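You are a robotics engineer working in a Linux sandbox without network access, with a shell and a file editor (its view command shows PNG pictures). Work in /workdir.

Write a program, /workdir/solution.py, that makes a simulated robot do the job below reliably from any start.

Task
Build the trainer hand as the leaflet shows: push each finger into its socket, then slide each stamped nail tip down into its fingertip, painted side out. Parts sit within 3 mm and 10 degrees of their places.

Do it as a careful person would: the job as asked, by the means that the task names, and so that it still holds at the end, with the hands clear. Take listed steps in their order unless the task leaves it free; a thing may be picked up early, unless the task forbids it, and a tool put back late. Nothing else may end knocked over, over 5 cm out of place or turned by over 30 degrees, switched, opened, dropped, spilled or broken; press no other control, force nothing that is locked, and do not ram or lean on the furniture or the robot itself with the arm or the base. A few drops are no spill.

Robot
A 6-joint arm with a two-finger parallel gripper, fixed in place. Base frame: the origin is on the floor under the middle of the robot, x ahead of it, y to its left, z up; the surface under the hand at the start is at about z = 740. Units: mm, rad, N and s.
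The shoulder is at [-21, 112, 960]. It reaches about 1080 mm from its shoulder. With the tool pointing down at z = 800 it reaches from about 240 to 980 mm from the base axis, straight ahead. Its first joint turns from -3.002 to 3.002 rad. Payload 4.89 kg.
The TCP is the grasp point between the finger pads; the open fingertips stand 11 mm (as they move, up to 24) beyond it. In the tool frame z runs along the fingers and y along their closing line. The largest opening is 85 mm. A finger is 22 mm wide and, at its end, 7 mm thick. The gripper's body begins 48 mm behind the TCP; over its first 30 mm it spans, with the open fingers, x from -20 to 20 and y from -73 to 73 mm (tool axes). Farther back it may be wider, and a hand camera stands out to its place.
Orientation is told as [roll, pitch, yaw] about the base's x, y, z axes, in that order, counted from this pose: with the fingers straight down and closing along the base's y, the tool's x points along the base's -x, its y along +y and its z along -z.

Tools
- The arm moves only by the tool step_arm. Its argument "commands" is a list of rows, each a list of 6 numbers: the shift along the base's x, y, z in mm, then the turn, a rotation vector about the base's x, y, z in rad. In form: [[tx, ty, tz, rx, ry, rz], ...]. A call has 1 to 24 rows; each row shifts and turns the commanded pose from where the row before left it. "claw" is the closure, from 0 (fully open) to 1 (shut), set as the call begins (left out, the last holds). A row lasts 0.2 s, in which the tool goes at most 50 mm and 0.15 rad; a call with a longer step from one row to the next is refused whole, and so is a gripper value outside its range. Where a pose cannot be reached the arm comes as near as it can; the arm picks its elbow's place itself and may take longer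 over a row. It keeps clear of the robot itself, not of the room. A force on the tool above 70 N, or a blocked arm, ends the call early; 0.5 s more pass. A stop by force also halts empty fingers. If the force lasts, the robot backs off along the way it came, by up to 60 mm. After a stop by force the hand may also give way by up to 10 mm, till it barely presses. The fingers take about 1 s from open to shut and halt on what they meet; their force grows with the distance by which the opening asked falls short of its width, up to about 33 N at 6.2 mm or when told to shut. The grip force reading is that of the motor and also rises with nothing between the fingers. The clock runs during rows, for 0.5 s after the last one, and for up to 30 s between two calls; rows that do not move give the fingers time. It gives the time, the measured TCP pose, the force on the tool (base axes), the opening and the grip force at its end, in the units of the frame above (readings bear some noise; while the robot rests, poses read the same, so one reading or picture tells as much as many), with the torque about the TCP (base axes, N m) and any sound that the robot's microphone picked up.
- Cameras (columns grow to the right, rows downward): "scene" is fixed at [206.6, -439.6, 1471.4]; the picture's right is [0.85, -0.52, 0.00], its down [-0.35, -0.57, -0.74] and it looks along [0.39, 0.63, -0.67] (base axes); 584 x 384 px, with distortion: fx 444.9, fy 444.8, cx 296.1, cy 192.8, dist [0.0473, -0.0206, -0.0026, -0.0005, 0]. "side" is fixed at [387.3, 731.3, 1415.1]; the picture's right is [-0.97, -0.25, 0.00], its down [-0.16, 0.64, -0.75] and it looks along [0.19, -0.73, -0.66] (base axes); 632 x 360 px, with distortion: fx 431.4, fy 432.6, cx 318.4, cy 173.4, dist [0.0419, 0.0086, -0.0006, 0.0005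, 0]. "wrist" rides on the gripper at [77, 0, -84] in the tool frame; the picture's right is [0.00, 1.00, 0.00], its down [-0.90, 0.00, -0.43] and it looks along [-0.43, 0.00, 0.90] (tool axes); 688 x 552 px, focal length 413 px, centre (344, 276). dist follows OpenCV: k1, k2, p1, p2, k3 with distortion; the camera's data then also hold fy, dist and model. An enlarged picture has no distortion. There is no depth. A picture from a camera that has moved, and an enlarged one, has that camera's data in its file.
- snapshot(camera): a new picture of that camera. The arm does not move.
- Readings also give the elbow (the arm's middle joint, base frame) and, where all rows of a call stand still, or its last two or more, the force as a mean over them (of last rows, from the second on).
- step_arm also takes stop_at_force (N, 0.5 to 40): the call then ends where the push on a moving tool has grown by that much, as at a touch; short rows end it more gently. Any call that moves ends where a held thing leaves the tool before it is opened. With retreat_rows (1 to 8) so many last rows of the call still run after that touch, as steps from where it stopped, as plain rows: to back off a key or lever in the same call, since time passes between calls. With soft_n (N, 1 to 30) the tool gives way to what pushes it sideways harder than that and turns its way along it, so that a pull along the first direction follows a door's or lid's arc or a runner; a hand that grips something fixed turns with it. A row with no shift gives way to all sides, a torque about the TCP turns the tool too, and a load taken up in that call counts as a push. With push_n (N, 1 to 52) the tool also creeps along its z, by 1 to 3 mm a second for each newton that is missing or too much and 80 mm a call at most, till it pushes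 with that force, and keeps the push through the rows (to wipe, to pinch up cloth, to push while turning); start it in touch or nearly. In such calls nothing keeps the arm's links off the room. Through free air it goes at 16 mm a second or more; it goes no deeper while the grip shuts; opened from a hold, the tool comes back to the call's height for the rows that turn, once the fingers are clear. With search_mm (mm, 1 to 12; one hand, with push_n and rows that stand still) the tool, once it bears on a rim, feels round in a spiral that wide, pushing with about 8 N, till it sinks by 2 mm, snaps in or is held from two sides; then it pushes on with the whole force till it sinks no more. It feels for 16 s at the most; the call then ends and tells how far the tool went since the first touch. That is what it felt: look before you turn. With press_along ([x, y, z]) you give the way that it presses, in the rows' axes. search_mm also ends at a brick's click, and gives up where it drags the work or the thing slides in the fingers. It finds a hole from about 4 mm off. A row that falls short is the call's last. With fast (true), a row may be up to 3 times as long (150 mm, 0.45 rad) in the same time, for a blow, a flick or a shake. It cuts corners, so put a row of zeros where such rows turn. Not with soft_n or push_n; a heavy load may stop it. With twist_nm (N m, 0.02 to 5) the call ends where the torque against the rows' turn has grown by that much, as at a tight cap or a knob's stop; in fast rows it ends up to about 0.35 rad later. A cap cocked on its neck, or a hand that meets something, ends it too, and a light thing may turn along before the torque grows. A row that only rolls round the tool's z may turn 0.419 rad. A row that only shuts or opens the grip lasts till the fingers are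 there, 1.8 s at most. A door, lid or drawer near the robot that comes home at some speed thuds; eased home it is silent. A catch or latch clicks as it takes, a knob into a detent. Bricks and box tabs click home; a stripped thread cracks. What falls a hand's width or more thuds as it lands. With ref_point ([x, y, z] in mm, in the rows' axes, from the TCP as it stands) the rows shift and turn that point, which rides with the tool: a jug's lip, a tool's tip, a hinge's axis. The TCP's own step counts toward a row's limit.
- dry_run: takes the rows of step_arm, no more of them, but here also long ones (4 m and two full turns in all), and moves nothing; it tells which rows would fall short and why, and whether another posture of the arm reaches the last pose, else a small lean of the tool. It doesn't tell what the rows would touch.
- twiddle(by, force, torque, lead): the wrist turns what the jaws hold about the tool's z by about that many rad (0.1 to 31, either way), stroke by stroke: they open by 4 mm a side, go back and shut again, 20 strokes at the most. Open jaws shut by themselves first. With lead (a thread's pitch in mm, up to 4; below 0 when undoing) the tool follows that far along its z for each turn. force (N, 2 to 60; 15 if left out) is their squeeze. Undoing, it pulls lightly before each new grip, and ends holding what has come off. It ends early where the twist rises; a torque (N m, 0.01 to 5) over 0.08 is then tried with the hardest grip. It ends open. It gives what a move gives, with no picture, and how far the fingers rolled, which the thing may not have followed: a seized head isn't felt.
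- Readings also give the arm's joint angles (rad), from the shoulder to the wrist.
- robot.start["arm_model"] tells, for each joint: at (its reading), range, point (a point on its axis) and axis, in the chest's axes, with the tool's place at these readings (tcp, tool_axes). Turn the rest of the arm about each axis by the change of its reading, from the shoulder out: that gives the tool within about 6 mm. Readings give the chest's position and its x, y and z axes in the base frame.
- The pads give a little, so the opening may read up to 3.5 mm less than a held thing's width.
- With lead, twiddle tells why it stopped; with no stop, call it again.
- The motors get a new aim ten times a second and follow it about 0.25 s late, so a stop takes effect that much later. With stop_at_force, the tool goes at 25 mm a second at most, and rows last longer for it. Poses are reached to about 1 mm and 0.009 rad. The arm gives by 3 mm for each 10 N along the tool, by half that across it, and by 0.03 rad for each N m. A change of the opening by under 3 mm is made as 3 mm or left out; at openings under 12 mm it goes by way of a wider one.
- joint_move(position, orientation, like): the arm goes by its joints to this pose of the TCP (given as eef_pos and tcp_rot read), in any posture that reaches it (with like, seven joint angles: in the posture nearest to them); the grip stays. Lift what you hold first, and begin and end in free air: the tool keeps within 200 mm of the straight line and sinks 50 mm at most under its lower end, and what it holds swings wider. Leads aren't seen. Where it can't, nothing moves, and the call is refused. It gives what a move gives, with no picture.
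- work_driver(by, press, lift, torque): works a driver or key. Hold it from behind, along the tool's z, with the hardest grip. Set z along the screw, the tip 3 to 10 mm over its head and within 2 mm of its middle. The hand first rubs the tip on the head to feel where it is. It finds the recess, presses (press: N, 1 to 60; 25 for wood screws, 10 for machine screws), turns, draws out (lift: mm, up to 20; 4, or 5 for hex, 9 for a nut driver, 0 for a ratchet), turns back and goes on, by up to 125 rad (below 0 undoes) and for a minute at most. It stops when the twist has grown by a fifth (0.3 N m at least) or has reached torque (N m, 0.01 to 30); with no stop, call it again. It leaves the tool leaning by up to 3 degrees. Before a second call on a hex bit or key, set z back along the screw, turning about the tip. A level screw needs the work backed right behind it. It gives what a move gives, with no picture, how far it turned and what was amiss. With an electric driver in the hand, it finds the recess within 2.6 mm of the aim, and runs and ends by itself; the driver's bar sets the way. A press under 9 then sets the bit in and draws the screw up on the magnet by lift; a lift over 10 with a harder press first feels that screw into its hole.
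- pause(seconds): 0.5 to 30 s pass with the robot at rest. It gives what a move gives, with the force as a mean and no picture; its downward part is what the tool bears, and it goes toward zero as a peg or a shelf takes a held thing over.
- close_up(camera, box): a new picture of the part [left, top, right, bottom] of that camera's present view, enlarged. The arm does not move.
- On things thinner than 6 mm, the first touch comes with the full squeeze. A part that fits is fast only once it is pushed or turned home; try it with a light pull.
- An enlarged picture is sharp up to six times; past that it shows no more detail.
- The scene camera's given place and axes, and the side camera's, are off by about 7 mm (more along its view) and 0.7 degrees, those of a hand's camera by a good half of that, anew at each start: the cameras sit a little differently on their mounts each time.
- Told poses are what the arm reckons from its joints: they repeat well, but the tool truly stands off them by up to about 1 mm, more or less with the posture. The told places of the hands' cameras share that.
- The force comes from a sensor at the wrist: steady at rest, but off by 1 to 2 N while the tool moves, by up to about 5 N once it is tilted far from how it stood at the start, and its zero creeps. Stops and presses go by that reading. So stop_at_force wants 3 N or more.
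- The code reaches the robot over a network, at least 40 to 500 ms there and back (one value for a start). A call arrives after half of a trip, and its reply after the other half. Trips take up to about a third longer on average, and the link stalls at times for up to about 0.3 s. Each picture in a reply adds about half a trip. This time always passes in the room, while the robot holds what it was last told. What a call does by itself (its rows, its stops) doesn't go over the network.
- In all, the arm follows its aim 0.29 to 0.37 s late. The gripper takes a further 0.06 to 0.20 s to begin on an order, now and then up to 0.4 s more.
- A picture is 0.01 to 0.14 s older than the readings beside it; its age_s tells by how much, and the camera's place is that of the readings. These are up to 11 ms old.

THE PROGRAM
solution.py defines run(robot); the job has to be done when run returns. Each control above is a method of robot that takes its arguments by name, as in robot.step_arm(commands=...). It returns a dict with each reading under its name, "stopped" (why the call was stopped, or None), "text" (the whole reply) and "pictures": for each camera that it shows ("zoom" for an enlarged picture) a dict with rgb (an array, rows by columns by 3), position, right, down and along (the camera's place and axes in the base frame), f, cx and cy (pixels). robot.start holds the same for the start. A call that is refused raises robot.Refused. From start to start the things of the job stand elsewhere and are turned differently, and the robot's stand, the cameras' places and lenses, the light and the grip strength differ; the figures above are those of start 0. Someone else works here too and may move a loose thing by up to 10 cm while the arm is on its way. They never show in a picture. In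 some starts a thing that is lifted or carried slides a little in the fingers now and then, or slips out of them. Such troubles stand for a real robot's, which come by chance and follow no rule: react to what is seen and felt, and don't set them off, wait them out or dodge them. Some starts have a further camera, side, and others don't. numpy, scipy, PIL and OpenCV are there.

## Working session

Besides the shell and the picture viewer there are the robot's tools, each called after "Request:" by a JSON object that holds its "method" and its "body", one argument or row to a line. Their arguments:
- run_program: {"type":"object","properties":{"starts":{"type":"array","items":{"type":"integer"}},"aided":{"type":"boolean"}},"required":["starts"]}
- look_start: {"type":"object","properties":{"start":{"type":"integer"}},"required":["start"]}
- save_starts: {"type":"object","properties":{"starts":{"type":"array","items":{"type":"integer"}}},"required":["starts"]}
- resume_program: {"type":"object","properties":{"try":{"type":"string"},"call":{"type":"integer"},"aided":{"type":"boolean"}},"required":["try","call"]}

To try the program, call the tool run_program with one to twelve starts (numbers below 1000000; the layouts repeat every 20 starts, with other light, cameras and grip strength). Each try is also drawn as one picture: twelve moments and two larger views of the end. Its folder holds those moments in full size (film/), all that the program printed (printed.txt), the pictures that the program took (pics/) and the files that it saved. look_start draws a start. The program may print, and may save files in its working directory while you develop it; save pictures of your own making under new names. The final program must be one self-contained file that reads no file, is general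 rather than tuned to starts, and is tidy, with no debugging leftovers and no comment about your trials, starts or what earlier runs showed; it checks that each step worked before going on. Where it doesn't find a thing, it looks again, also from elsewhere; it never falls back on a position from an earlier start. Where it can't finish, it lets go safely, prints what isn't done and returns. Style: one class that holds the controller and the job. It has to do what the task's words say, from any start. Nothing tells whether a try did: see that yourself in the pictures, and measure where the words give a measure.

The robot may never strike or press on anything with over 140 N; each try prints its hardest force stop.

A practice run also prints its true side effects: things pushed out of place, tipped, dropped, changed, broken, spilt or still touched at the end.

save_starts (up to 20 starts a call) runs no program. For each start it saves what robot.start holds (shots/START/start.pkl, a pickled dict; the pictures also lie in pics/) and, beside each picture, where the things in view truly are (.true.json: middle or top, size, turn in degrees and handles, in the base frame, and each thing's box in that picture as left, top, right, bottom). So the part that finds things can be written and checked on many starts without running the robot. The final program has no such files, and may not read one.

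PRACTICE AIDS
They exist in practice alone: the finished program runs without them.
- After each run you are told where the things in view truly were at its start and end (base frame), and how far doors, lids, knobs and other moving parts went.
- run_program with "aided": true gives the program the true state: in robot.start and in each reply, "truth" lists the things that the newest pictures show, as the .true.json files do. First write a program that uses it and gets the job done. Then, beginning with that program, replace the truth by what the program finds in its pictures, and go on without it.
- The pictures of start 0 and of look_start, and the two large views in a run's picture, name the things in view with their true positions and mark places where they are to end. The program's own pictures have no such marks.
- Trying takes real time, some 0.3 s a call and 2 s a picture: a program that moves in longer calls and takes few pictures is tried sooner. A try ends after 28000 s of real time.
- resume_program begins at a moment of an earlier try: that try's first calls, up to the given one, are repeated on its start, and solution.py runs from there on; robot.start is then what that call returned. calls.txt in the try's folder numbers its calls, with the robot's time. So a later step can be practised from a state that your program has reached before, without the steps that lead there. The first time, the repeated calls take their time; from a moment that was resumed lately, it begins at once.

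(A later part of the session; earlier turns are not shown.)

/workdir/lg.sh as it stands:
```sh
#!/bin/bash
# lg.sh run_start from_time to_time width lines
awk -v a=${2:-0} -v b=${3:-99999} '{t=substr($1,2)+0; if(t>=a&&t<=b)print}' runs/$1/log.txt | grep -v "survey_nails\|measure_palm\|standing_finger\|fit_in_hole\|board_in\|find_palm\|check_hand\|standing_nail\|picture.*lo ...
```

```bash
cd /workdir && sed -n 1,545p src/a_geo.py
```

```text
"""Builds the trainer hand: five fingers into the palm, then five nail tips into the fingers.

Things are located by fitting the edges of simple models to the wrist camera's pictures. The same
models keep the gripper clear of its surroundings. Poses are 4 x 4 matrices, lengths are in mm.
"""
from collections import Counter
from functools import lru_cache
from itertools import product
from types import SimpleNamespace as Record

import cv2
import numpy as np
from numpy.linalg import inv, norm
from scipy.spatial import ConvexHull
from scipy.spatial.transform import Rotation


# ---------------------------------------------------------------- poses

def pose(rotation=np.eye(3), place=(0, 0, 0)):
    matrix = np.eye(4)
    matrix[:3, :3], matrix[:3, 3] = rotation, place
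    return matrix


def shift(x=0, y=0, z=0):
    return pose(place=(x, y, z))


def turn(axes, *degrees):
    return pose(Rotation.from_euler(axes, np.squeeze(degrees), degrees=True).as_matrix())


def twist(six):
    """A shift (mm) and a rotation vector (rad) as a pose."""
    return pose(cv2.Rodrigues(np.array(six[3:], float))[0], six[:3])


def untwist(matrix):
    return np.r_[matrix[:3, 3], Rotation.from_matrix(matrix[:3, :3]).as_rotvec()]


def apply(matrix, points):
    return np.asarray(points, float) @ matrix[:3, :3].T + matrix[:3, 3]


def heading(vector):
    return np.degrees(np.arctan2(vector[1], vector[0]))


def wrap(degrees):
    return (degrees + 180) % 360 - 180


# ---------------------------------------------------------------- models

# What marks an edge: the change of (L, a, b) towards its inside, and the worth of any other change.
ANY, DARK, SKIN, BLUE = (0, 0, 0, .7), (-1, 0, 0, .1), (0, 2.5, 0, .5), (0, 0, -1, .2)
UP = (0, 0, 1)


def solid(points, cue=None):
    """A convex body. With a cue, its outline is looked for in pictures."""
    points = np.asarray(points, float)
    hull = ConvexHull(points)
    ends = points[hull.simplices[:, [0, 1, 1, 2, 2, 0]].reshape(-1, 2)]
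    dots = (ends[:, :1] + np.linspace(0, 1, 25)[:, None] * (ends[:, 1:] - ends[:, :1])).reshape(-1, 3)
    dots = dots[np.unique(np.round(dots / 2.5), axis=0, return_index=True)[1]]
    centre = (points.min(0) + points.max(0)) / 2
    return Record(corners=points[hull.vertices], planes=np.unique(hull.equations.round(4), axis=0),
                  dots=np.vstack([dots, points]), centre=centre,
                  radius=norm(points - centre, axis=1).max(), cue=cue)


def box(xs, ys, zs, cue=None):
    return solid([(x, y, z) for x in xs for y in ys for z in zs], cue)


def level(outline, z, x=0, y=0):
    return np.c_[np.asarray(outline, float) + (x, y), np.full(len(outline), z)]


def oval(half_x, half_y, power=3, count=24):
    angles = np.arange(count) * 2 * np.pi / count
    unit = np.c_[np.cos(angles), np.sin(angles)]
    return np.sign(unit) * np.abs(unit) ** (2 / power) * (half_x, half_y)


def rounded(half_x, half_y, radius):
    """A rectangle with round corners, anticlockwise."""
    return np.array([((half_x - radius) * sx + radius * np.cos(a), (half_y - radius) * sy + radius * np.sin(a))
                     for k, (sx, sy) in enumerate([(1, 1), (-1, 1), (-1, -1), (1, -1)])
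                     for a in np.linspace(k, k + 1, 5 if radius else 1) * np.pi / 2])


def block(half_x, half_y, radius, foot, height, cue):
    """An upright block with round corners and a slightly bevelled top."""
    x, y, z = foot
    return solid(np.vstack([level(rounded(half_x - inset, half_y - inset, radius), z + rise, x, y)
                            for rise, inset in [(0, 0), (height - .8, 0), (height, .8)]]), cue)


def polygon(radius, sides):
    angles = (np.arange(sides) + .5) * 2 * np.pi / sides
    return radius / np.cos(np.pi / sides) * np.c_[np.cos(angles), np.sin(angles)]


def keyed(radius, flat):
    """The D section of pegs and sockets, flat towards +x."""
    ring = polygon(radius, 12)[1:-1]
    ring[0] += (ring[1] - ring[0]) * (flat - ring[0, 0]) / (ring[1, 0] - ring[0, 0])
    ring[-1] = ring[0] * (1, -1)
    return ring


def creases(points, facing=UP, cue=ANY, closed=True, sunk=False):
    """Edges through the points, seen from the side they face, with their inside on the left.

    Sunk edges lie at the foot of a bevel, and so face their inside as well.
    """
    starts = np.asarray(points, float)
    starts, ends = (starts, np.roll(starts, -1, 0)) if closed else (starts[:-1], starts[1:])
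    facings = np.tile(facing, (len(starts), 1))
    if sunk:
        facings = .7 * (facings + np.cross(facing, ends - starts) / norm(ends - starts, axis=1)[:, None])
    return list(np.c_[starts, ends, facings, np.tile(cue, (len(starts), 1))])


def model(solids, lines=(), **facts):
    return Record(solids=solids, lines=np.reshape(lines, (-1, 13)), **facts)


PEG, NAIL_LENGTH, NAIL_THICKNESS, SLOT_DEPTH, SLOT_WALL = 16, 34, 3.1, 15, -3.3


def finger_model(name, length, half_x, half_y):
    """The origin is the foot of the peg, z runs to the tip, and the slot opens towards -x."""
    top, wall, bulk = PEG + length, SLOT_WALL, half_x - 8.5
    rings = [(PEG, .7, .7, .7), (PEG + .8, 0, 0, 0)] + [
        (top - depth, back * (1 + .2 * bulk), front * (1 + .6 * bulk), side) for depth, back, front, side in
        [(8, 0, 0, 0), (5, .65, .35, .05), (3.5, 1.3, .5, .25), (2, 2.5, .75, .5), (1, 3.65, 1.05, .7),
         (0, 6.7, 1.65, 1.2)]]
    body = [level(oval(half_x - (back + front) / 2, .985 * half_y - side), z, x=(front - back) / 2)
            for z, back, front, side in rings]
    peg = [level(keyed(4.5, 2.6), 0), level(keyed(5.5, 3.5), 1.2), level(keyed(5.5, 3.5), PEG)]
    mouth = [(wall - 2.8, -4.65), (wall - 1.8, -6.85), (wall, -6.85), (wall, 6.85), (wall - 1.8, 6.85),
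             (wall - 2.8, 4.65)]
    bevel = [(wall - 2, -7.45), (wall + .6, -7.45), (wall + .6, 7.45), (wall - 2, 7.45)]
    window = [(.8, 4.65, 1.5), (.3, 4.65, 12), (.1, 3.4, 14.5), (0, 1.5, 15.5)]
    window = [(x - half_x, side * y, top - depth)
              for side in (-1, 1) for x, y, depth in window[::-side]]
    lines = (creases(level(mouth, top - .6), cue=DARK, closed=False, sunk=True)
             + creases(level(bevel, top), closed=False)
             + creases(window[::-1], facing=(-1, 0, 0), cue=DARK, closed=False))
    return model([solid(np.vstack(body), SKIN), solid(np.vstack(peg), ANY)], lines, name=name, nail=False,
                 top=top, waist=(top + PEG) / 2, half=(half_x, half_y), depth=PEG, held_length=25)


def nail_model(name):
    """The origin is the middle of the foot, z runs to the free edge, and the paint faces -x."""
    rings = [(0, 4.2, 2), (1.5, 5.5, 2.6), (4.5, 6.5, 3.1), (21, 6.5, 3.1), (30, 5.5, 3), (33, 4.7, 2.6),
             (NAIL_LENGTH, 3.9, 2.1)]
    points = [(NAIL_THICKNESS / 2 - rise * crown, across * half, z) for z, half, crown in rings
              for across, rise in [(-1, 0), (-1, .42), (-.5, .83), (0, 1), (.5, .83), (1, .42), (1, 0)]]
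    return model([solid(points, ANY)], name=name, nail=True, top=NAIL_LENGTH, waist=NAIL_LENGTH / 2,
                 half=(NAIL_THICKNESS / 2, 6.5), depth=SLOT_DEPTH, held_length=15)


LONG = finger_model('long finger', 84, 8.5, 10)
MEDIUM = finger_model('medium finger', 70, 8.5, 10)
LITTLE = finger_model('little finger', 56, 8, 9.5)
THUMB = finger_model('thumb', 46, 10, 11.5)
FINGERS = [LONG, MEDIUM, LITTLE, THUMB]
NAILS = [nail_model(f'{paint} nail tip') for paint in ('blue swirl', 'white snowflake', 'teal penguin')]
SWIRL, SNOWFLAKE, PENGUIN = NAILS

# The leaflet, in the order of its steps: place, finger, nail tip, and the socket's mouth on the palm.
LEAFLET = [('index', MEDIUM, SWIRL, (0, 38.34, 100)), ('thumb', THUMB, PENGUIN, (0, 68.9, 66)),
           ('middle', LONG, SWIRL, (0, 12.78, 100)), ('ring', MEDIUM, SNOWFLAKE, (0, -12.78, 100)),
           ('little', LITTLE, SWIRL, (0, -38.34, 100))]
KINDS, SOCKETS = ({row[0]: row[column] for row in LEAFLET} for column in (1, 3))
JOB = [(row[0], row[column]) for column in (1, 2) for row in LEAFLET]
BASE_HALF, BASE_RADIUS = (50, 75), 18


def palm_model():
    """The origin lies under the middle of the four finger sockets; the thumb is towards +y."""
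    body = [level(oval(x, y, 3.5), z) for x, y, z in [(16, 27, 12), (16, 46, 62), (15.5, 51.5, 85), (13, 50.5, 100)]]
    ball = [level(oval(10, 10, 2), 28, y=28), level(oval(13, 13, 2), 54, y=67), level(oval(12, 12.5, 2), 66, y=68.9)]
    lines = []
    for *_, (x, y, z) in LEAFLET:
        lines += creases(level(keyed(7.28, 5.27), z, x, y))
        lines += creases(level(keyed(5.72, 3.7), z - 1.45, x, y), cue=DARK, sunk=True)
    base = block(*BASE_HALF, BASE_RADIUS, (0, 5, 0), 12, DARK)
    return model([base, solid(np.vstack(body)), solid(np.vstack(ball))], lines, name='palm')


BOARD_HALF, BOARD_THICKNESS = (80, 310), 8
HOLES = [(-20, y, 16) for y in (116, 158, 200, 242, 284)]
SLOTS = [(-21.8, y, 11) for y in (-111, -153, -195, -237, -279)]


def board_model():
    """The origin is the middle of the plate's top; the finger rack is towards +y."""
    solids = [block(*BOARD_HALF, 8, (0, 0, -BOARD_THICKNESS), BOARD_THICKNESS, BLUE),
              block(17, 102.5, 0, (-20, 200, 0), 16, ANY), block(13, 102, 0, (-20, -195, 0), 11, ANY)]
    lines = []
    for x, y, z in HOLES:
        lines += creases(level(polygon(6, 8), z - 1, x, y), cue=DARK, sunk=True)
    for x, y, z in SLOTS:
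        lines += creases(level(rounded(3, 7.9, 0), z, x, y), cue=DARK)
    return model(solids, lines, name='board')


PALM, BOARD = palm_model(), board_model()

HOME = pose(np.diag([-1., 1, -1]))                       # the tool pointing down
MOUNT = shift(76.9, 0, -84.6) @ turn('ZX', 90, -25.5)    # the wrist camera on the tool, as drawn


def fingertip(opening):
    """How far the pads' ends stand beyond the TCP."""
    return np.sqrt(63 ** 2 - (opening / 2 - 5.7) ** 2) - 39.6


def jaw_model():
    """One jaw. The origin is the middle of the pad's end on its gripping face, y points outwards."""
    face = [(-11, -37.5), (11, -37.5)] + [(x, z - 11) for x, z in rounded(11, 11, 3)[:10]]
    pad = solid([(x, y, z) for x, z in face for y in (0, 6.5)], ANY)
    seam = [(1.55, -3), (1.55, -37.5), (6.5, -37.5)]
    lines = [line for side in (-1, 1)
             for line in creases([(11 * side, y, z) for y, z in seam], (side, 0, 0), closed=False)]
    return model([pad, box((-7, 7), (6.5, 12.5), (-39, -6.5)), box((-13.5, 13.5), (1, 31), (-55, -39))], lines)


JAW = jaw_model()
LINKS = model([box((-19.5, 19.5), (-42, 42), (-100, -49)), box((-54, -31), (-20, 20), (-120, -82)),
               solid(np.vstack([level(polygon(38, 12), z) for z in (-190, -100)])),
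               solid(np.vstack([level(polygon(55, 12), z) for z in (-300, -190)]))])
CAMERA = model([box((62, 97), (-14, 14), (-115, -82))])
WRIST, UPPER_ARM, FOREARM, ARM_OFFSET = 242, 425, 392, 134
WRIST_LINK, CROSS_LINK, FOREARM_LINK = (model([solid(np.vstack([level(polygon(56, 12), z) for z in ends]))])
                                        for ends in [(-100, 60), (-190, 60), (-45, 250)])


def jaw_poses(opening):
    return [turn('z', side) @ shift(0, opening / 2 + .1, fingertip(opening)) for side in (0, 180)]


@lru_cache
def gripper(opening):
    """The gripper as (model, pose in the tool frame) pairs, without the camera."""
    def bar(half_x, ends):
        return solid([(x, y + dy, z + dz) for x in (-half_x, half_x) for y, z in ends for dy, dz in polygon(6, 8)])

    half, tip = opening / 2, fingertip(opening)
    bars = model([bar(13.5, [(half + 24.5, tip - 50), (55 + .1 * opening, -63 - .3 * opening)]),
                  bar(19.5, [(half + 7.5, tip - 44.5), (13.2, -77.5)])])
    return ([(JAW, jaw) for jaw in jaw_poses(opening)]
            + [(bars, np.eye(4)), (bars, turn('z', 180)), (LINKS, np.eye(4))])


def pointing(direction, place):
    """A pose at this place whose z runs in this direction."""
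    slope = np.degrees(np.arctan2(norm(direction[:2]), direction[2]))
    return shift(*place) @ turn('ZY', heading(direction), slope)


def wrist_joints(tool, shoulder):
    """The turn of the arm's upright plane, and the wrist's last and middle joint counted from the shoulder."""
    wrist = apply(tool, (0, 0, -WRIST)) - shoulder
    plane = turn('z', heading(wrist) - np.degrees(np.arcsin(min(1, ARM_OFFSET / norm(wrist[:2])))))
    forward = np.cross(tool[:3, 2], plane[:3, 1])
    return plane, wrist, wrist - 100 * forward / norm(forward)


def arm(tool, shoulder):
    """The wrist's links and the forearm, as (model, pose) pairs, when the tool is at this pose."""
    plane, wrist, joint = wrist_joints(tool, shoulder)
    left, forward = plane[:3, 1], wrist - joint
    out, _, up = apply(inv(plane), joint)
    span = np.hypot(out, up)
    bend = np.arccos(np.clip((FOREARM ** 2 + span ** 2 - UPPER_ARM ** 2) / (2 * FOREARM * span), -1, 1))
    slope = np.arctan2(up, out) - bend
    to_elbow = apply(plane, (-np.cos(slope), 0, -np.sin(slope)))
    return [(WRIST_LINK, pointing(forward, shoulder + wrist)), (CROSS_LINK, pointing(left, shoulder + joint)),
            (FOREARM_LINK, pointing(to_elbow, shoulder + joint - ARM_OFFSET * left))]


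def carried(matrix, things):
    return [(shape, matrix @ place) for shape, place in things]


def standing_out(things, height):
    """The things, less those of their solids that do not reach above this height."""
    return [(model([body for body in shape.solids if apply(place, body.corners)[:, 2].max() > height]), place)
            for shape, place in things]


def clearance(movers, things, enough=25):
    """The least gap between two lists of (model, pose) pairs, up to `enough`."""
    def reach_in(a, b, b_from_a):
        return (apply(b_from_a, a.dots) @ b.planes[:, :3].T + b.planes[:, 3]).max(1).min()

    least = enough
    for shape, place in movers:
        for other, other_place in things:
            relative = inv(other_place) @ place
            for a in shape.solids:
                centre = apply(relative, a.centre)
                for b in other.solids:
                    if (b.planes[:, :3] @ centre + b.planes[:, 3]).max() - a.radius < least:
                        least = min(least, reach_in(a, b, relative), reach_in(b, a, inv(relative)))
    return least


# ---------------------------------------------------------------- pictures

def project(view, points):
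    """Pixels of points given in the camera's frame."""
    return points[..., :2] / np.maximum(points[..., 2:], 1) * view.focal + view.centre


def on_plane(view, pixels, height):
    """Where the rays through these pixels meet a level plane."""
    pixels = np.reshape(pixels, (-1, 2))
    rays = np.c_[(pixels - view.centre) / view.focal, np.ones(len(pixels))] @ view.pose[:3, :3].T
    eye = view.pose[:3, 3]
    return eye + rays * (height - eye[2]) / np.minimum(rays[:, 2:], -.05)


def covered(view, things, grow=0):
    """The mask of the pixels that these things take up."""
    mask = np.zeros(view.lab.shape[:2], np.uint8)
    for shape, place in carried(inv(view.pose), things):
        for body in shape.solids:
            points = apply(place, body.corners)
            points = points[points[:, 2] > 20]
            if len(points) > 2:
                hull = cv2.convexHull(project(view, points).round().astype(np.int32))
                cv2.fillConvexPoly(mask, hull, 1)
                cv2.polylines(mask, [hull], True, 1, 1 + int(min(200, 2 * grow * view.focal / points[:, 2].mean())))
    return mask > 0


def hidden(points, body, place, grow):
    """Which points (camera frame) lie behind the body, when that is grown by so much."""
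    centre, ranges = apply(place, body.centre), norm(points, axis=1)
    near = norm(np.cross(points, centre), axis=1) < (body.radius + grow) * ranges
    result = np.zeros(len(points), bool)
    if near.any():
        normals = body.planes[:, :3] @ place[:3, :3].T
        slope = points[near] @ normals.T
        crossing = (normals @ place[:3, 3] - body.planes[:, 3] + grow) / np.where(slope == 0, 1e-9, slope)
        enter, leave = np.where(slope < 0, crossing, 0).max(1), np.where(slope >= 0, crossing, 2).min(1)
        result[near] = enter < np.minimum(leave, 1 - 2.5 / ranges[near])
    return result


def edge_points(view, shape, place, blockers):
    """Points on the model's visible edges (model frame), their inward normals in the picture, their
    cues, and how many pixels apart they are."""
    eye = inv(place)[:3, 3]
    sight = eye - shape.lines[:, :3]
    lines = [shape.lines[(sight * shape.lines[:, 6:9]).sum(1) > .3 * norm(sight, axis=1)]]
    for body in shape.solids:
        corners = apply(place, body.corners)
        if body.cue and corners[:, 2].min() > 20:
            rim = cv2.convexHull(project(view, corners).astype(np.float32), clockwise=True, returnPoints=False)
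            lines.append(np.array(creases(body.corners[rim[:, 0]], cue=body.cue)))
    lines = np.vstack(lines)
    span = project(view, apply(place, lines[:, 3:6])) - project(view, apply(place, lines[:, :3]))
    lengths = norm(span, axis=1) + 1e-9
    ends = np.cumsum(np.minimum(lengths, 6000))
    steps = np.arange(1, ends.max(initial=0), 3)
    line = np.searchsorted(ends, steps)
    share = (ends[line] - steps) / np.diff(ends, prepend=0)[line]
    points = lines[line, 3:6] + share[:, None] * (lines[line, :3] - lines[line, 3:6])
    seen = apply(place, points)
    pixels = project(view, seen)
    keep = ((pixels > 3) & (pixels < np.array(view.lab.shape[1::-1]) - 4)).all(1) & (seen[:, 2] > 20)
    every = 1 + keep.sum() // 400
    keep &= np.arange(len(keep)) % every == 0
    for (other, other_place), grow in [((shape, place), -.2)] + [(thing, .6) for thing in blockers]:
        for body in other.solids:
            keep[keep] = ~hidden(seen[keep], body, other_place, grow)
    normals = span[line][:, ::-1] * (1, -1) / lengths[line, None]
    return points[keep], normals[keep], lines[line[keep], 9:], 3 * every


STEPS = np.arange(-16, 17)


def edge_evidence(view, pixels, normals, cues, stride):
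    """Across each edge point, at STEPS times the stride: how clear an edge there is, and just where."""
    across = STEPS * stride[:, None]
    gap = np.maximum(1.2, .75 * stride)[:, None]
    change = 0
    for sign in (-1, 1):
        for aside in (-1.5, 0, 1.5):
            at = pixels[:, None] + (across + sign * gap)[..., None] * normals[:, None]
            at = (at + aside * normals[:, None, ::-1] * (1, -1)).astype(np.float32)
            change = change + sign / 3 * cv2.remap(view.lab, at, None, cv2.INTER_LINEAR, None, cv2.BORDER_REPLICATE)
    strength = np.maximum((change * cues[:, None, :3]).sum(2), cues[:, 3:] * norm(change, axis=2))
    before, after = np.roll(strength, 1, 1), np.roll(strength, -1, 1)
    peak = (strength >= before) & (strength > after) & (abs(STEPS) < STEPS[-1])
    fine = np.where(peak, .5 * (before - after) / np.minimum(before - 2 * strength + after, -1e-6), 0)
    strength = np.maximum(strength - view.grain, 0)
    return peak * strength / (strength + 3), across + fine * stride[:, None]


def vote(evidence, slopes):
    """The parameters that bring most edge points onto evidence, by a random search from several seeds."""
    table = cv2.GaussianBlur(evidence, (9, 1), 1.6, borderType=cv2.BORDER_CONSTANT)
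    table[:, [0, -1]] = 0
    random, rows, count = np.random.default_rng(0), np.arange(len(slopes)), slopes.shape[1]

    def worth(tries):
        cells = np.clip(tries @ slopes.T + STEPS[-1] + .5, 0, len(STEPS) - 1).astype(int)
        return table[rows, cells].mean(-1) * (1 - .01 * (tries ** 2).mean(-1))

    tries = random.normal(size=(1000, count)) * np.linspace(0, 2, 1000)[:, None] ** .5
    seeds = tries[np.argsort(-worth(tries))[:12]]
    for scatter in (1, .6, .3, .15):
        tries = seeds[:, None] + random.normal(size=(12, 40, count)) * np.linspace(0, scatter, 40)[:, None]
        seeds = tries[np.arange(12), worth(tries).argmax(1)]
    return seeds[worth(seeds).argmax()]


def fit_edges(items, placing, spread, reaches):
    """Fits parameters, a priori zero give or take `spread`, to the edges in pictures.

    items: (view, model, blockers in the camera's frame); placing(parameters) gives each model's pose in
    its camera's frame. Edges are sought within each of `reaches` (mm) in turn, the first time by a vote.
    The result holds the parameters, how well the edges match (0 to 1), and their support: the length
    of those that were found less that of the others, which ranks rival models.
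    """
    spread = np.asarray(spread, float)
    count = len(spread)
    state, match, support = np.zeros(count), 0, -np.inf
    for stage, reach in enumerate(reaches):
        places = placing(state * spread)
        nudged = [placing((state + .01 * unit) * spread) for unit in np.eye(count)]
        columns = []
        for k, (view, shape, blockers) in enumerate(items):
            points, normals, cues, spacing = edge_points(view, shape, places[k], blockers)
            if len(points):
                seen = apply(places[k], points)
                pixels, scale = project(view, seen), view.focal / seen[:, 2]
                slopes = [((project(view, apply(other[k], points)) - pixels) * normals).sum(1) / .01
                          for other in nudged]
                stride = np.maximum(reach * scale / STEPS[-1], .4)
                columns.append((np.transpose(slopes), scale, spacing / scale, stride,
                                *edge_evidence(view, pixels, normals, cues, stride)))
        if not columns:
            return Record(values=state * spread, match=0, support=-np.inf)
        slopes, scale, length, stride, evidence, where = (np.concatenate(column) for column in zip(*columns))
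        rows, step = np.arange(len(slopes)), np.zeros(count)
        if stage == 0:
            step = vote(evidence, slopes / stride[:, None])
        for narrow in (.26, .2, .2, .16, .14, .12):
            width = narrow * np.maximum(reach * scale, 5)
            pull = evidence * np.exp(-.5 * ((where - (slopes @ step)[:, None]) / width[:, None]) ** 2)
            best = pull.argmax(1)
            weights = .3 * (pull[rows, best] / width) ** 2
            step = np.linalg.solve(slopes.T @ (slopes * weights[:, None]) + np.eye(count),
                                   slopes.T @ (weights * where[rows, best]) - state)
        state = state + step
        miss = (where - (slopes @ step)[:, None]) / np.maximum(1.2, .3 * scale)[:, None]
        matches = (evidence * np.exp(-.5 * miss ** 2)).max(1)
        match, support = matches.sum() / max(len(matches), 25), (matches - .45) @ length
    return Record(values=state * spread, match=match, support=support)


def fit_pose(views, shape, guess, spread, reaches, others=(), pivot=(0, 0, 0), riders=()):
    """Fits a model, with any that ride on it, near a guess. `spread` is in its frame, about the pivot."""
    spread = np.asarray(spread, float)
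    free = spread > 0
    before, after = guess @ shift(*pivot), inv(shift(*pivot))
    group = [(shape, np.eye(4)), *riders]

    def placed(values):
        six = np.zeros(6)
        six[free] = values
        return before @ twist(six) @ after

    items, eyes, mounts = [], [], []
    for view, (k, (member, mount)) in product(views, enumerate(group)):
        eye = inv(view.pose)
        items.append((view, member, carried(eye, [*others, *view.hand, *carried(guess, group[:k] + group[k + 1:])])))
        eyes.append(eye)
        mounts.append(mount)
    eyes, mounts = np.array(eyes), np.array(mounts)
    result = fit_edges(items, lambda values: eyes @ placed(values) @ mounts, spread[free], reaches)
    result.shape, result.pose = shape, placed(result.values)
    return result


def best(fits):
    return max(fits, key=lambda fit: fit.support)


def make_view(picture, correction, opening, tint=(0, 0)):
    """A wrist picture in Lab colours, with the camera's true pose and the gripper's parts.

    Its redness and yellowness count from `tint` and do not depend on how brightly a thing is lit.
    """
    axes = Rotation.from_matrix(np.c_[picture['right'], picture['down'], picture['along']])
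    told = pose(axes.as_matrix(), picture['position'])
    lab = cv2.cvtColor(np.asarray(picture['rgb'], np.float32) / 255, cv2.COLOR_RGB2Lab)
    lab = cv2.GaussianBlur(lab, (0, 0), .8)
    tool = told @ inv(MOUNT)
    return Record(lab=lab, light=lab[..., 0], red=lab[..., 1] / (lab[..., 0] + 16) - tint[0],
                  yellow=lab[..., 2] / (lab[..., 0] + 16) - tint[1],
                  grain=np.median(norm(lab[:, 2:] - lab[:, :-2], axis=2)),
                  told=told, pose=told @ correction, tool=tool, opening=opening,
                  focal=picture['f'], centre=np.array([picture['cx'], picture['cy']]) - .5,
                  hand=carried(tool, gripper(round(opening))))


def blobs(mask, clean=3, most=8):
    """The pixels (column, row) of each patch in the mask, the largest first."""
    mask = cv2.morphologyEx(mask.astype(np.uint8), cv2.MORPH_OPEN, np.ones((clean, clean)))
    _, labels, stats, _ = cv2.connectedComponentsWithStats(mask)
    return [np.argwhere(labels == k)[:, ::-1] for k in 1 + np.argsort(-stats[1:, cv2.CC_STAT_AREA])[:most]]


def rectangle(points):
    """The least rectangle round level points: its pose, with y along the longer side, and its two sides."""
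    (x, y), sides, angle = cv2.minAreaRect(points[:, :2].astype(np.float32))
    angle += 90 * (sides[0] > sides[1])
    return shift(x, y, points[:, 2].mean()) @ turn('z', (angle + 90) % 180 - 90), min(sides), max(sides)


def base_along(outline):
    """The level pose of the palm's base whose rim takes in most of an outline, parts of it being hidden."""
    choices = []
    for yaw, *sides in product(range(0, 180, 3), (-1, 1), (-1, 1)):
        points = apply(turn('z', -yaw), outline)[:, :2]
        centre = (np.percentile(points * sides, 92, axis=0) - BASE_HALF) * sides
        beyond = abs(points - centre) - BASE_HALF + BASE_RADIUS
        off_rim = norm(np.maximum(beyond, 0), axis=1) - BASE_RADIUS
        choices.append((np.exp(-(off_rim / 3) ** 2).sum(), yaw, *centre))
    _, yaw, x, y = max(choices)
    return turn('z', yaw) @ shift(x, y)
```

Request:
{"method": "run_program", "body": {
  "starts": [90,98,99,100]
}}

```text
start 90: the program ran to its end; ended at 634 s after 297 calls; force stops 0; side effects: none; picture: runs/060_start90/film.png
truly, at the start (base frame, mm): trainer long finger middle [575.0, 364.0, 798.0], turned -76.0 degrees; trainer thumb middle [655.0, 324.0, 758.0], turned 160.0 degrees; trainer medium finger middle [575.0, 280.0, 791.0], turned -112.0 degrees; trainer little finger middle [575.0, 238.0, 784.0], turned -82.0 degrees; trainer medium finger middle [575.0, 196.0, 791.0], turned -65.0 degrees; blue swirl nail tip middle [573.0, -31.0, 765.0], turned -90.0 degrees; white snowflake nail tip middle [573.0, -73.0, 765.0], turned -90.0 degrees; blue swirl nail tip middle [573.0, -115.0, 765.0], turned -90.0 degrees; teal penguin nail tip middle [573.0, -157.0, 765.0], turned -90.0 degrees; blue swirl nail tip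 middle [573.0, -199.0, 765.0], turned -90.0 degrees; trainer palm middle [595.0, 81.0, 798.0], turned -90.0 degrees
truly, at the end (base frame, mm): trainer long finger middle [595.0, 89.0, 882.0], turned -90.0 degrees; trainer thumb middle [595.0, 145.0, 829.0], turned -90.0 degrees; trainer medium finger middle [595.0, 63.0, 875.0], turned -90.0 degrees; trainer little finger middle [594.0, 37.0, 868.0], turned -90.0 degrees; trainer medium finger middle [594.0, 114.0, 875.0], turned -90.0 degrees; blue swirl nail tip middle [589.0, 114.0, 920.0], turned -90.0 degrees; white snowflake nail tip middle [589.0, 63.0, 920.0], turned -90.0 degrees; blue swirl nail tip middle [589.0, 89.0, 934.0], turned -90.0 degrees; teal penguin nail tip middle [589.0, 145.0, 862.0], turned -90.0 degrees; blue swirl nail tip middle [589.0, 38.0, 906.0], turned -90.0 degrees; trainer palm middle [595.0, 82.0, 798.0], turned -90.0 degrees; blue parts board middle [595.0, 80.0, 752.0], turned -90.0 degrees
Setback: the board is no longer where it was
clock 634.4 real 795 cpu 70 pictures 57

start 98: the program ran to its end; ended at 640 s after 331 calls; force stops 0; side effects: none; picture: runs/060_start98/film.png
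truly, at the start (base frame, mm): trainer long finger middle [725.0, 364.0, 798.0], turned -76.0 degrees; trainer thumb middle [806.0, 334.0, 758.0], turned 137.0 degrees; trainer medium finger middle [725.0, 280.0, 791.0], turned -112.0 degrees; trainer little finger middle [725.0, 238.0, 784.0], turned -82.0 degrees; trainer medium finger middle [725.0, 196.0, 791.0], turned -65.0 degrees; blue swirl nail tip middle [723.0, -31.0, 765.0], turned -90.0 degrees; white snowflake nail tip middle [723.0, -73.0, 765.0], turned -90.0 degrees; blue swirl nail tip middle [723.0, -115.0, 765.0], turned -90.0 degrees; teal penguin nail tip middle [723.0, -157.0, 765.0], turned -90.0 degrees; blue swirl nail tip middle [723.0, -199.0, 765.0], turned -90.0 degrees
truly, at the end (base frame, mm): trainer long finger middle [745.0, 88.0, 882.0], turned -91.0 degrees; trainer thumb middle [745.0, 144.0, 829.0], turned -90.0 degrees; trainer medium finger middle [745.0, 62.0, 875.0], turned -90.0 degrees; trainer little finger middle [745.0, 36.0, 868.0], turned -90.0 degrees; trainer medium finger middle [746.0, 114.0, 875.0], turned -90.0 degrees; blue swirl nail tip middle [740.0, 113.0, 920.0], turned -90.0 degrees; white snowflake nail tip middle [740.0, 62.0, 920.0], turned -90.0 degrees; blue swirl nail tip middle [739.0, 88.0, 934.0], turned -91.0 degrees; teal penguin nail tip middle [740.0, 145.0, 862.0], turned -90.0 degrees; blue swirl nail tip middle [740.0, 36.0, 906.0], turned -90.0 degrees; trainer palm middle [745.0, 81.0, 798.0], turned -90.0 degrees; blue parts board middle [745.0, 80.0, 752.0], turned -90.0 degrees
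Setback: the thumb is no longer where it was
clock 640.4 real 777 cpu 62 pictures 62

start 99: the program ran to its end; ended at 609 s after 294 calls; force stops 0; side effects: none; picture: runs/060_start99/film.png
truly, at the start (base frame, mm): trainer long finger middle [575.0, 264.0, 798.0], turned -76.0 degrees; trainer thumb middle [516.0, 96.0, 758.0], turned 160.0 degrees; trainer medium finger middle [575.0, 180.0, 791.0], turned -112.0 degrees; trainer little finger middle [575.0, 138.0, 784.0], turned -82.0 degrees; trainer medium finger middle [575.0, 96.0, 791.0], turned -65.0 degrees; blue swirl nail tip middle [573.0, -131.0, 765.0], turned -90.0 degrees; white snowflake nail tip middle [573.0, -173.0, 765.0], turned -90.0 degrees; blue swirl nail tip middle [573.0, -215.0, 765.0], turned -90.0 degrees; teal penguin nail tip middle [573.0, -257.0, 765.0], turned -90.0 degrees; blue swirl nail tip middle [573.0, -299.0, 765.0], turned -90.0 degrees; trainer palm middle [595.0, -19.0, 798.0], turned -90.0 degrees; blue parts board middle [595.0, -20.0, 752.0], turned -90.0 degrees
truly, at the end (base frame, mm): trainer long finger middle [596.0, -12.0, 882.0], turned -90.0 degrees; trainer thumb middle [595.0, 44.0, 829.0], turned -90.0 degrees; trainer medium finger middle [596.0, -38.0, 875.0], turned -90.0 degrees; trainer little finger middle [595.0, -63.0, 868.0], turned -90.0 degrees; trainer medium finger middle [595.0, 14.0, 875.0], turned -90.0 degrees; blue swirl nail tip middle [590.0, 14.0, 920.0], turned -89.0 degrees; white snowflake nail tip middle [590.0, -38.0, 920.0], turned -90.0 degrees; blue swirl nail tip middle [590.0, -13.0, 934.0], turned -90.0 degrees; teal penguin nail tip middle [590.0, 44.0, 862.0], turned -90.0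 degrees; blue swirl nail tip middle [590.0, -64.0, 906.0], turned -91.0 degrees; trainer palm middle [595.0, -19.0, 798.0], turned -90.0 degrees; blue parts board middle [595.0, -20.0, 752.0], turned -90.0 degrees
clock 608.8 real 752 cpu 44 pictures 50

start 100: the program ran to its end; ended at 832 s after 394 calls; force stops 0; side effects: none; picture: runs/060_start100/film.png
truly, at the start (base frame, mm): trainer long finger middle [575.0, 364.0, 798.0], turned -76.0 degrees; trainer thumb middle [531.0, 339.0, 758.0], turned -51.0 degrees; trainer medium finger middle [575.0, 280.0, 791.0], turned -112.0 degrees; trainer little finger middle [575.0, 238.0, 784.0], turned -82.0 degrees; trainer medium finger middle [575.0, 196.0, 791.0], turned -65.0 degrees; blue swirl nail tip middle [573.0, -31.0, 765.0], turned -90.0 degrees; white snowflake nail tip middle [573.0, -73.0, 765.0], turned -90.0 degrees; blue swirl nail tip middle [573.0, -115.0, 765.0], turned -90.0 degrees; teal penguin nail tip middle [573.0, -157.0, 765.0], turned -90.0 degrees; blue swirl nail tip middle [573.0, -199.0, 765.0], turned -90.0 degrees; brass leg middle [395.0, 770.0, 782.0], turned 90.0 degrees; wrist cushion middle [459.0, 753.0, 759.0], turned -88.0 degrees
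truly, at the end (base frame, mm): trainer long finger middle [595.0, 87.0, 882.0], turned -90.0 degrees; trainer thumb middle [596.0, 144.0, 829.0], turned -90.0 degrees; trainer medium finger middle [595.0, 62.0, 875.0], turned -90.0 degrees; trainer little finger middle [595.0, 36.0, 868.0], turned -90.0 degrees; trainer medium finger middle [595.0, 114.0, 875.0], turned -90.0 degrees; blue swirl nail tip middle [590.0, 114.0, 920.0], turned -90.0 degrees; white snowflake nail tip middle [589.0, 62.0, 920.0], turned -90.0 degrees; blue swirl nail tip middle [589.0, 87.0, 934.0], turned -90.0 degrees; teal penguin nail tip middle [590.0, 143.0, 862.0], turned -89.0 degrees; blue swirl nail tip middle [589.0, 36.0, 906.0], turned -90.0 degrees; trainer palm middle [595.0, 81.0, 798.0], turned -90.0 degrees; blue parts board middle [595.0, 80.0, 752.0], turned -90.0 degrees; trainer hand leaflet middle [862.0, 112.0, 873.0], turned -80.0 degrees
Setback: the blue swirl nail tip slipped out of the jaws
Setback: the blue swirl nail tip is no longer where it was
clock 832.1 real 1016 cpu 90 pictures 74
```

```bash
cd /workdir && grep -n "fit rack\|fit refit\|best refit\|!!\|survey \|grip\|grasped\|insert" runs/060_start90/log.txt | head -40 | cut -c1-220; echo; ./lg.sh 060_start100 380 700 200 60
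```

```text
373:[47] survey [594.29  80.09 744.19] 0.1 [594.3   75.47 744.71] 0.1 [('thumb', [64.0, 251.0, 10.0], 70, 1, 1.0)] missing []
375:[56]    best refit medium finger [574.72 195.06 744.48] 0.6 [0. 0. 1.] 22
377:[62] grasped medium finger 17.1 17.0 [1.51 1.7  0.37]
379:[66]    fit check_grip medium finger [11] [ 0.65 -0.07  0.51 -0.16  0.22 -0.14] 0.49 3
380:[66]    grip  [ 0.65 -0.07  0.51 -0.16  0.22 -0.14]
381:[66]    best refit palm [594.38  74.44 744.46] 0.73 [0. 0. 1.] 94
383:[78] insert True [594.27 112.78 828.46] [ 0.53  0.26 -1.29]
639:[115] grasped thumb 22.4 23.0 [-0.83 -2.09 -0.11]
641:[125]    fit check_grip thumb [15] [-0.54 -0.01 -0.93  0.01 -0.15  0.  ] 0.58 13
642:[125]    grip  [-1.81  0.02  0.3  -0.   -0.6   0.04]
643:[125]    best refit board [599.34  81.05 745.36] 0.45 [0. 0. 1.] 19
644:[125] !! Setback: the board is no longer where it was
648:[134]    best refit palm [594.32  75.35 744.29] 0.61 [0. 0. 1.] 107
896:[150]    fit check_grip thumb [18] [-0.14  0.01  0.07 -0.    0.17  0.07] 0.74 29
897:[150]    grip  [-0.14  0.01  0.07 -0.    0.17  0.07]
898:[150]    best refit board [598.83  81.03 745.58] 0.46 [0. 0. 1.] 20
899:[150] !! Setback: the board is no longer where it was
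903:[159]    best refit palm [594.41  75.55 744.21] 0.62 [0. 0. 1.] 116
1151:[175]    fit check_grip thumb [21] [-0.07  0.02  0.06  0.01  0.16 -0.09] 0.76 31
1152:[175]    grip  [-0.07  0.02  0.06  0.01  0.16 -0.09]
1153:[175]    best refit board [600.16  80.78 745.72] 0.63 [0. 0. 1.] 78
1156:[191] insert True [579.48 322.72 745.72] [-2.72 -0.33 -0.96]
1162:[204]    best refit palm [594.6   75.31 744.26] 0.62 [0. 0. 1.] 146
1472:[219] survey [593.15  80.23 744.19] 0.1 [594.6   75.31 744.26] 0.2 [] missing []
1474:[232]    best refit thumb [574.14 324.54 744.18] 0.68 [0. 0. 1.] 28
1476:[239] grasped thumb 19.6 20 [ 1.85 -2.09  0.49]
1478:[252]    fit check_grip thumb [28] [ 1.1  -0.02  0.65  0.01  0.64  0.1 ] 0.51 7
1479:[252]    grip  [ 1.1  -0.02  0.65  0.01  0.64  0.1 ]
1480:[252]    best refit palm [594.14  74.43 744.24] 0.65 [0. 0. 1.] 99
1482:[264] insert True [594.05 143.33 794.24] [ 1.22  0.12 -0.92]
1489:[281]    best refit long finger [573.59 364.89 744.18] 0.53 [0. 0. 1.] 10
1491:[288] grasped long finger 17.1 17.0 [ 2.22 -1.75 -0.8 ]
1493:[297]    fit check_grip long finger [31] [ 0.42  0.13 -0.06  0.18  0.74 -0.05] 0.53 9
1494:[297]    grip  [ 0.42  0.13 -0.06  0.18  0.74 -0.05]
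1495:[297]    best refit palm [594.03  76.04 744.15] 0.73 [0. 0. 1.] 105
1497:[309] insert True [594.02  88.82 828.15] [ 0.69 -0.57 -0.45]
1753:[335]    best refit medium finger [574.53 281.61 744.52] 0.61 [0. 0. 1.] 23
1755:[341] grasped medium finger 17.1 17.0 [ 1.36 -1.62 -0.12]
1757:[350]    fit check_grip medium finger [35] [ 0.37  0.01  0.11 -0.06  0.45  0.21] 0.52 8
1758:[350]    grip  [ 0.37  0.01  0.11 -0.06  0.45  0.21]

[382] picture 33 fit_part [594.7   36.84 942.68]
[382]    fit fit_part little finger [33] [ 0.05 -0.05 -1.12  0.16  0.1 ] 0.47 1
[382] == DONE little little finger
[393] picture 34 take_upright [573.51 -30.99 817.1 ]
[393]    best refit blue swirl nail tip [572.97 -31.22 747.8 ] 0.66 [ 0.03 -0.    1.  ] 6
[397]    feel 5 None [572.36 -31.17 789.91] [-0.8, 0.2, 0.3] 14.4 foot 
[399] grasped blue swirl nail tip 3.1 3.1 [-0.05  0.08  0.14]
[405] picture 35 fit_part [589.79 112.82 985.75]
[405]    grip  [ 0.07 -0.02  0.18 -0.05 -0.23  0.01]
[405]    best refit medium finger [594.84 113.47 832.65] 0.69 [0. 0. 1.] 20
[416]    feel 6 stopped in row 18: F [589.66 114.22 946.41] [0.0, 0.4, 0.7] 3.1 foot [589.65 113.99 904.11]
[416] insert True [589.84 113.48 903.65] [-0.19  0.52  0.46]
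[419]    feel 8 stopped in row 8: F [589.76 114.12 946.41] [0.1, 0.5, 1.0] 3.1 foot [589.75 113.89 904.11]
[419] pushed [-0.09  0.42  0.46]
[422] picture 36 fit_part [589.67 113.89 976.12]
[422]    fit fit_part blue swirl nail tip [36] [ 0.07  0.03  1.51 -0.59  1.74] 0.68 8
[422] == DONE index blue swirl nail tip
[437] picture 37 take_upright [ 572.97 -152.35  817.33]
[437]    best refit teal penguin nail tip [ 573.2  -156.24  747.82] 0.75 [0.02 0.   1.  ] 11
[441]    feel 5 None [ 573.07 -153.16  789.72] [-0.3, 0.3, -0.1] 13.9 foot 
[444] grasped teal penguin nail tip 3.1 3.1 [-0.92  0.19  0.36]
[453] picture 38 fit_part [589.97 146.96 927.82]
[453]    grip  [ 0.16  0.03  0.13 -0.03 -0.02 -0.01]
[453]    best refit thumb [595.29 144.88 798.54] 0.57 [0. 0. 1.] 11
[464]    feel 6 stopped in row 15: F [590.37 148.04 889.53] [-0.4, 0.2, 0.7] 3.1 foot [590.45 145.07 847.5 ]
[464] insert True [590.29 144.83 845.54] [0.16 0.24 1.96]
[466]    feel 8 stopped in row 8: F [590.37 148.14 889.53] [-0.2, 0.3, 0.9] 3.1 foot [590.45 145.17 847.5 ]
[469]    feel 12 stopped in row 11: F [590.57 148.14 889.53] [-0.3, 0.1, 1.1] 3.1 foot [590.65 145.17 847.5 ]
[469] pushed [0.36 0.34 1.96]
[473] picture 39 fit_part [589.92 147.71 919.22]
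[473]    fit fit_part teal penguin nail tip [39] [-0.63 -0.03  0.98 -0.59 -2.73] 0.75 10
[473] == DONE thumb teal penguin nail tip
[488] picture 40 take_upright [ 573.61 -114.58  816.82]
[488]    best refit blue swirl nail tip [ 573.31 -115.79  747.82] 0.65 [0.04 0.   1.  ] 5
[492]    feel 5 None [ 571.97 -115.87  790.12] [0.0, 0.3, -0.2] 13.9 foot 
[494] grasped blue swirl nail tip 3.1 3.1 [ 0.07  0.43 -0.05]
[499] picture 41 fit_part [589.93  87.62 999.86]
[499]    grip  [-0.73  0.01 -1.38  0.04  0.11 -0.04]
[499]    best refit long finger [594.93  87.06 832.62] 0.66 [0. 0. 1.] 19
[510]    feel 6 stopped in row 18: F [590.17  86.42 958.92] [-0.3, 0.5, 0.6] 3.1 foot [590.18  87.2  917.99]
[510] insert True [589.93  87.07 917.62] [0.25 0.12 0.37]
[512]    feel 8 stopped in row 8: F [590.27  86.32 958.92] [-0.1, 0.3, 0.8] 3.1 foot [590.28  87.1  917.99]
[512] pushed [0.35 0.02 0.37]
[516] picture 42 fit_part [589.3   85.82 988.79]
[516]    fit fit_part blue swirl nail tip [42] [-0.47 -0.01  0.04 -1.01  0.18] 0.75 7
[516] == DONE middle blue swirl nail tip
[527] picture 43 take_upright [572.79 -72.31 817.28]
[527]    best refit white snowflake nail tip [573.1  -72.84 747.83] 0.53 [ 0.02 -0.    1.  ] 2
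[531]    feel 5 None [572.56 -72.69 790.52] [0.0, 0.6, 0.1] 13.9 foot 
[534] grasped white snowflake nail tip 3.1 3.1 [-0.16  0.15 -0.43]
[540] picture 44 fit_part [589.12  61.6  986.56]
[540]    grip  [-0.38 -0.04 -0.15  0.06 -0.24 -0.06]
[540]    best refit medium finger [594.77  61.78 832.61] 0.52 [0. 0. 1.] 6
[551]    feel 6 stopped in row 19: F [589.66  61.91 945.42] [-0.3, 0.4, 0.7] 3.1 foot [589.48  62.29 902.88]
[551] insert True [589.77  61.79 903.61] [-0.29  0.49 -0.73]
[554]    feel 8 stopped in row 8: F [589.86  61.81 945.42] [-0.1, 0.6, 0.7] 3.1 foot [589.68  62.19 902.88]
[554] pushed [-0.09  0.39 -0.73]
[558] picture 45 fit_part [590.37  61.68 975.  ]
[558]    fit fit_part white snowflake nail tip [45] [-0.2  -0.01 -0.14 -1.04 -1.6 ] 0.78 7
[558] == DONE ring white snowflake nail tip
```

```bash
cd /workdir && for d in runs/0[3-6]*_start*; do [ -f $d/log.txt ] && grep -m1 "\] survey " $d/log.txt | awk -v d=$(basename $d) '{gsub(/[][]/," "); print d, $5}'; done | awk '{split($1,a,"start"); if(!(a[2] in s)){s[a[2]]=$2; print a[2], $2}}' | sort -k2 -n | awk '{printf "%s:%s ", $1,$2}'; echo; grep -n "aim_camera\|aim_by_pads\|fit calibrate" runs/060_start90/log.txt | cut -c1-220 | head -20; grep -n "aim_camera\|fit calibrate" runs/060_start99/log.txt | cut -c1-220 | head
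```

```text
90:744.19 50:747.09 51:747.4 52:747.42 54:747.45 70:747.53 85:747.54 98:747.54 42:747.71 56:747.73 73:747.73 97:747.74 94:747.79 71:747.8 59:747.81 57:747.82 82:747.82 55:747.83 100:747.85 80:747.9 84:747.91 91:747.91 53:747.92 69:747.94 74:747.95 60:747.99 61:747.99 81:747.99 93:748.01 83:748.03 67:748.06 62:748.07 72:748.08 66:748.09 41:748.11 58:748.11 64:748.16 99:748.17 65:748.2 730019:748.2 68:748.22 89:748.25 95:748.25 52010:748.33 87:748.36 92:748.36 86:748.37 52015:748.45 45:748.63 96:748.71 63:748.86 88:748.86 75:749.38 
2:[4]    best aim_by_pads  [-2.46  3.86 -9.07] 0.75 [ 0. -0.  1.] 67
7:[21]    fit calibrate palm [1, 2, 3] [-1.2   0.02  2.87  0.09] 0.42 -59
9:[24]    fit aim_camera  [0, 1, 2, 3, 4] [ 0.12  0.73 -0.6   0.27 -0.07  0.01 -0.22 -0.47 -1.08 -0.1 ] 0.64 395
10:[24]    fit aim_camera  [0, 1, 2, 3, 4] [-0.37  0.06 -0.02  0.    0.13 -0.15  0.03  0.5   0.09  0.17] 0.64 381
11:[24]    fit calibrate board [0, 1, 2, 3] [-0.88  0.03  0.34  0.1 ] 0.63 769
10:[24]    fit calibrate palm [2, 3, 4] [ 0.45 -0.01  0.2   0.04] 0.63 408
12:[27]    fit aim_camera  [1, 2, 3, 4, 5] [ 0.27 -0.1   0.01 -0.08 -0.06  0.14  0.05 -0.04  0.58 -0.15] 0.73 723
13:[27]    fit aim_camera  [1, 2, 3, 4, 5] [ 0.    0.03 -0.04  0.   -0.    0.01 -0.    0.    0.07  0.  ] 0.73 724
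14:[27]    fit calibrate board [1, 2, 3, 4] [ 1.17 -0.06 -0.25 -0.13] 0.7 1131
```

```bash
cd /workdir && cat replay.py; head -12 runs/060_start90/log.txt | cut -c1-220; ls runs/060_start90 | head -20; grep -h "fit calibrate palm" runs/0[45]*/log.txt | awk '{print $(NF-1)}' | sort -n | head -8 | tr '\n' ' '; echo;  grep -h "fit aim_camera" runs/0[45]*/log.txt | awk '{print $(NF-1)}' | sort -n | head -12 | tr '\n' ' '
```

```text
import sys,re; sys.path.insert(0,'/workdir'); sys.path.insert(0,'/workdir/w')
from clean import *
import pickle,glob,time,os
np.set_printoptions(precision=2,suppress=True,linewidth=190)
def pk(run,k):
    p=pickle.load(open(f'/workdir/runs/{run}/v{k:03d}.pkl','rb')); p['rgb']=cv2.imdecode(p['rgb'],1); return p
class R:
    Refused=KeyError; start=pickle.load(open('/workdir/shots/0/start.pkl','rb'))
class Replay(HandBuilder):
    def __init__(s,run): super().__init__(R()); s.run_=run; s.next=0; s.views=[]
    def get(s,k):
        p=pk(s.run_,k); v=make_view(p,s.correction,p['opening'],s.tint); v.rgb=p['rgb']; s.tool=v.tool; s.opening=p['opening']; s.views.append(v); return v
    def picture(s,*a,**k): s.next+=1; return s.get(s.next-1)
    look=picture
    def move(s,*a,**k): pass
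    travel=set_jaws=ease=move
def logl(run): return open(f'/workdir/runs/{run}/log.txt').read().split('\n')
def begin(run):
    k=int(re.search(r'fit aim_camera  \[(\d+)','\n'.join(logl(run))).group(1))
    h=Replay(run); v=h.get(k); h.aim_by_pads(v); h.board,ok=h.board_in(v,748); h.find_furniture(v); h.find_palm(v); h.p0=h.palm; h.next=k+1
    h.check_hand(h.calibrate(v)); h.overview=v; return h
[4] picture 0 look [ 598.59   50.24 1149.51]
[4]    best aim_by_pads  [-2.46  3.86 -9.07] 0.75 [ 0. -0.  1.] 67
[4]    fit board_in board [0] [ 0.21  0.06  2.07 -0.03] 0.7 741
[10] picture 1 look [593.95  50.88 958.11]
[17] picture 2 look [596.33 122.1  958.09]
[21] picture 3 look [ 544.4    85.33 1023.1 ]
[21]    fit calibrate palm [1, 2, 3] [-1.2   0.02  2.87  0.09] 0.42 -59
[24] picture 4 calibrate [ 544.41   85.36 1023.11]
[24]    fit aim_camera  [0, 1, 2, 3, 4] [ 0.12  0.73 -0.6   0.27 -0.07  0.01 -0.22 -0.47 -1.08 -0.1 ] 0.64 395
[24]    fit aim_camera  [0, 1, 2, 3, 4] [-0.37  0.06 -0.02  0.    0.13 -0.15  0.03  0.5   0.09  0.17] 0.64 381
[24]    fit calibrate board [0, 1, 2, 3] [-0.88  0.03  0.34  0.1 ] 0.63 769
[24]    fit fits_askew medium finger [3] [-0.13  0.16  0.1   1.55  0.5  -2.87] 0.16 -55
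calls.txt
film
film.png
log.txt
o000.jpg
o001.jpg
o002.jpg
o003.jpg
o004.jpg
o005.jpg
o006.jpg
o007.jpg
o008.jpg
o009.jpg
o010.jpg
o011.jpg
o012.jpg
o013.jpg
o014.jpg
o015.jpg

0.52 0.52 0.52 0.52 0.53 0.53 0.65 0.65 0.67 0.68 0.69 0.69 
```

```bash
cd /workdir && python - <<'E'
import cv2,numpy as np
ims=[cv2.imread(f'runs/060_start90/o{k:03d}.jpg') for k in range(5)]
ims=[cv2.resize(i,(688,552)) for i in ims]
cv2.imwrite('w/m.png',np.vstack([np.hstack([ims[0],ims[4]]),np.hstack([ims[1],ims[3]])]))
E
for d in runs/0[3-6]*_start*; do [ -f $d/log.txt ] && grep -m1 "best aim_by_pads" $d/log.txt | awk -v d=$(basename $d) '{gsub(/[][]/," "); print d, $4,$5,$6,$7}'; done | awk '{split($1,a,"start"); if(!(a[2] in s)){s[a[2]]=1; printf "%s:(%s %s %s) ", a[2], $2,$3,$4}}'
```

```text
50:(-3.29 0.28 -1.46) 51:(-3.9 -0.01 8.21) 52:(3.09 1.4 -1.19) 53:(0.31 0.06 0.81) 54:(-1.51 0.45 3.84) 55:(1.33 -0.71 -1.3) 56:(1.66 0.86 -6.8) 57:(0.4 3.69 3.97) 58:(0.03 -1.04 -0.41) 59:(-1.4 1.48 8.95) 60:(1.44 1.14 7.15) 61:(-2.2 -0.12 0.63) 62:(0.33 -1.98 -1.48) 63:(-0.32 2.01 -7.3) 64:(-1.32 -1.14 -0.93) 65:(-0.36 -0.01 7.17) 66:(-3.93 1.16 1.76) 67:(-0.78 3.83 4.94) 68:(0.12 -1.43 4.72) 69:(0.86 1.1 0.2) 70:(-2.86 -3.62 4.46) 71:(0.54 3.03 -4.73) 72:(1.29 -2.25 6.04) 73:(6.91 -2.58 1.74) 74:(1.29 0.78 -9.03) 75:(1.6 -1.13 0.67) 52015:(-1.45 -0.47 0.07) 52010:(-0.68 -1.69 0.94) 730019:(3.2 0.84 1.72) 80:(1.57 -0.98 4.51) 81:(0.35 -1.26 -4.29) 82:(1.22 1.52 9.99) 83:(-0.11 -1.95 3.91) 84:(2.51 4.76 2.12) 85:(0.94 2.34 -9.12) 86:(-0.03 2.92 -1.59) 87:(-1.22 0.54 -4.08) 88:(-3.8 -0.76 10.14) 89:(-3.54 -1.58 0.21) 90:(-2.46 3.86 -9.07) 91:(-3.14 -1.54 -1.3) 92:(-2.18 1.33 0.64) 93:(1.69 0.65 3.34) 94:(-2.16 -2.9 12.47) 95:(0.64 5.11 7.36) 96:(1.03 3.36 7.83) 97:(0.41 -2.09 -4.63) 100:(-1.22 4.99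 4.85) 98:(0.91 1. -2.92) 99:(1.77 -1.64 -1.44) 
```

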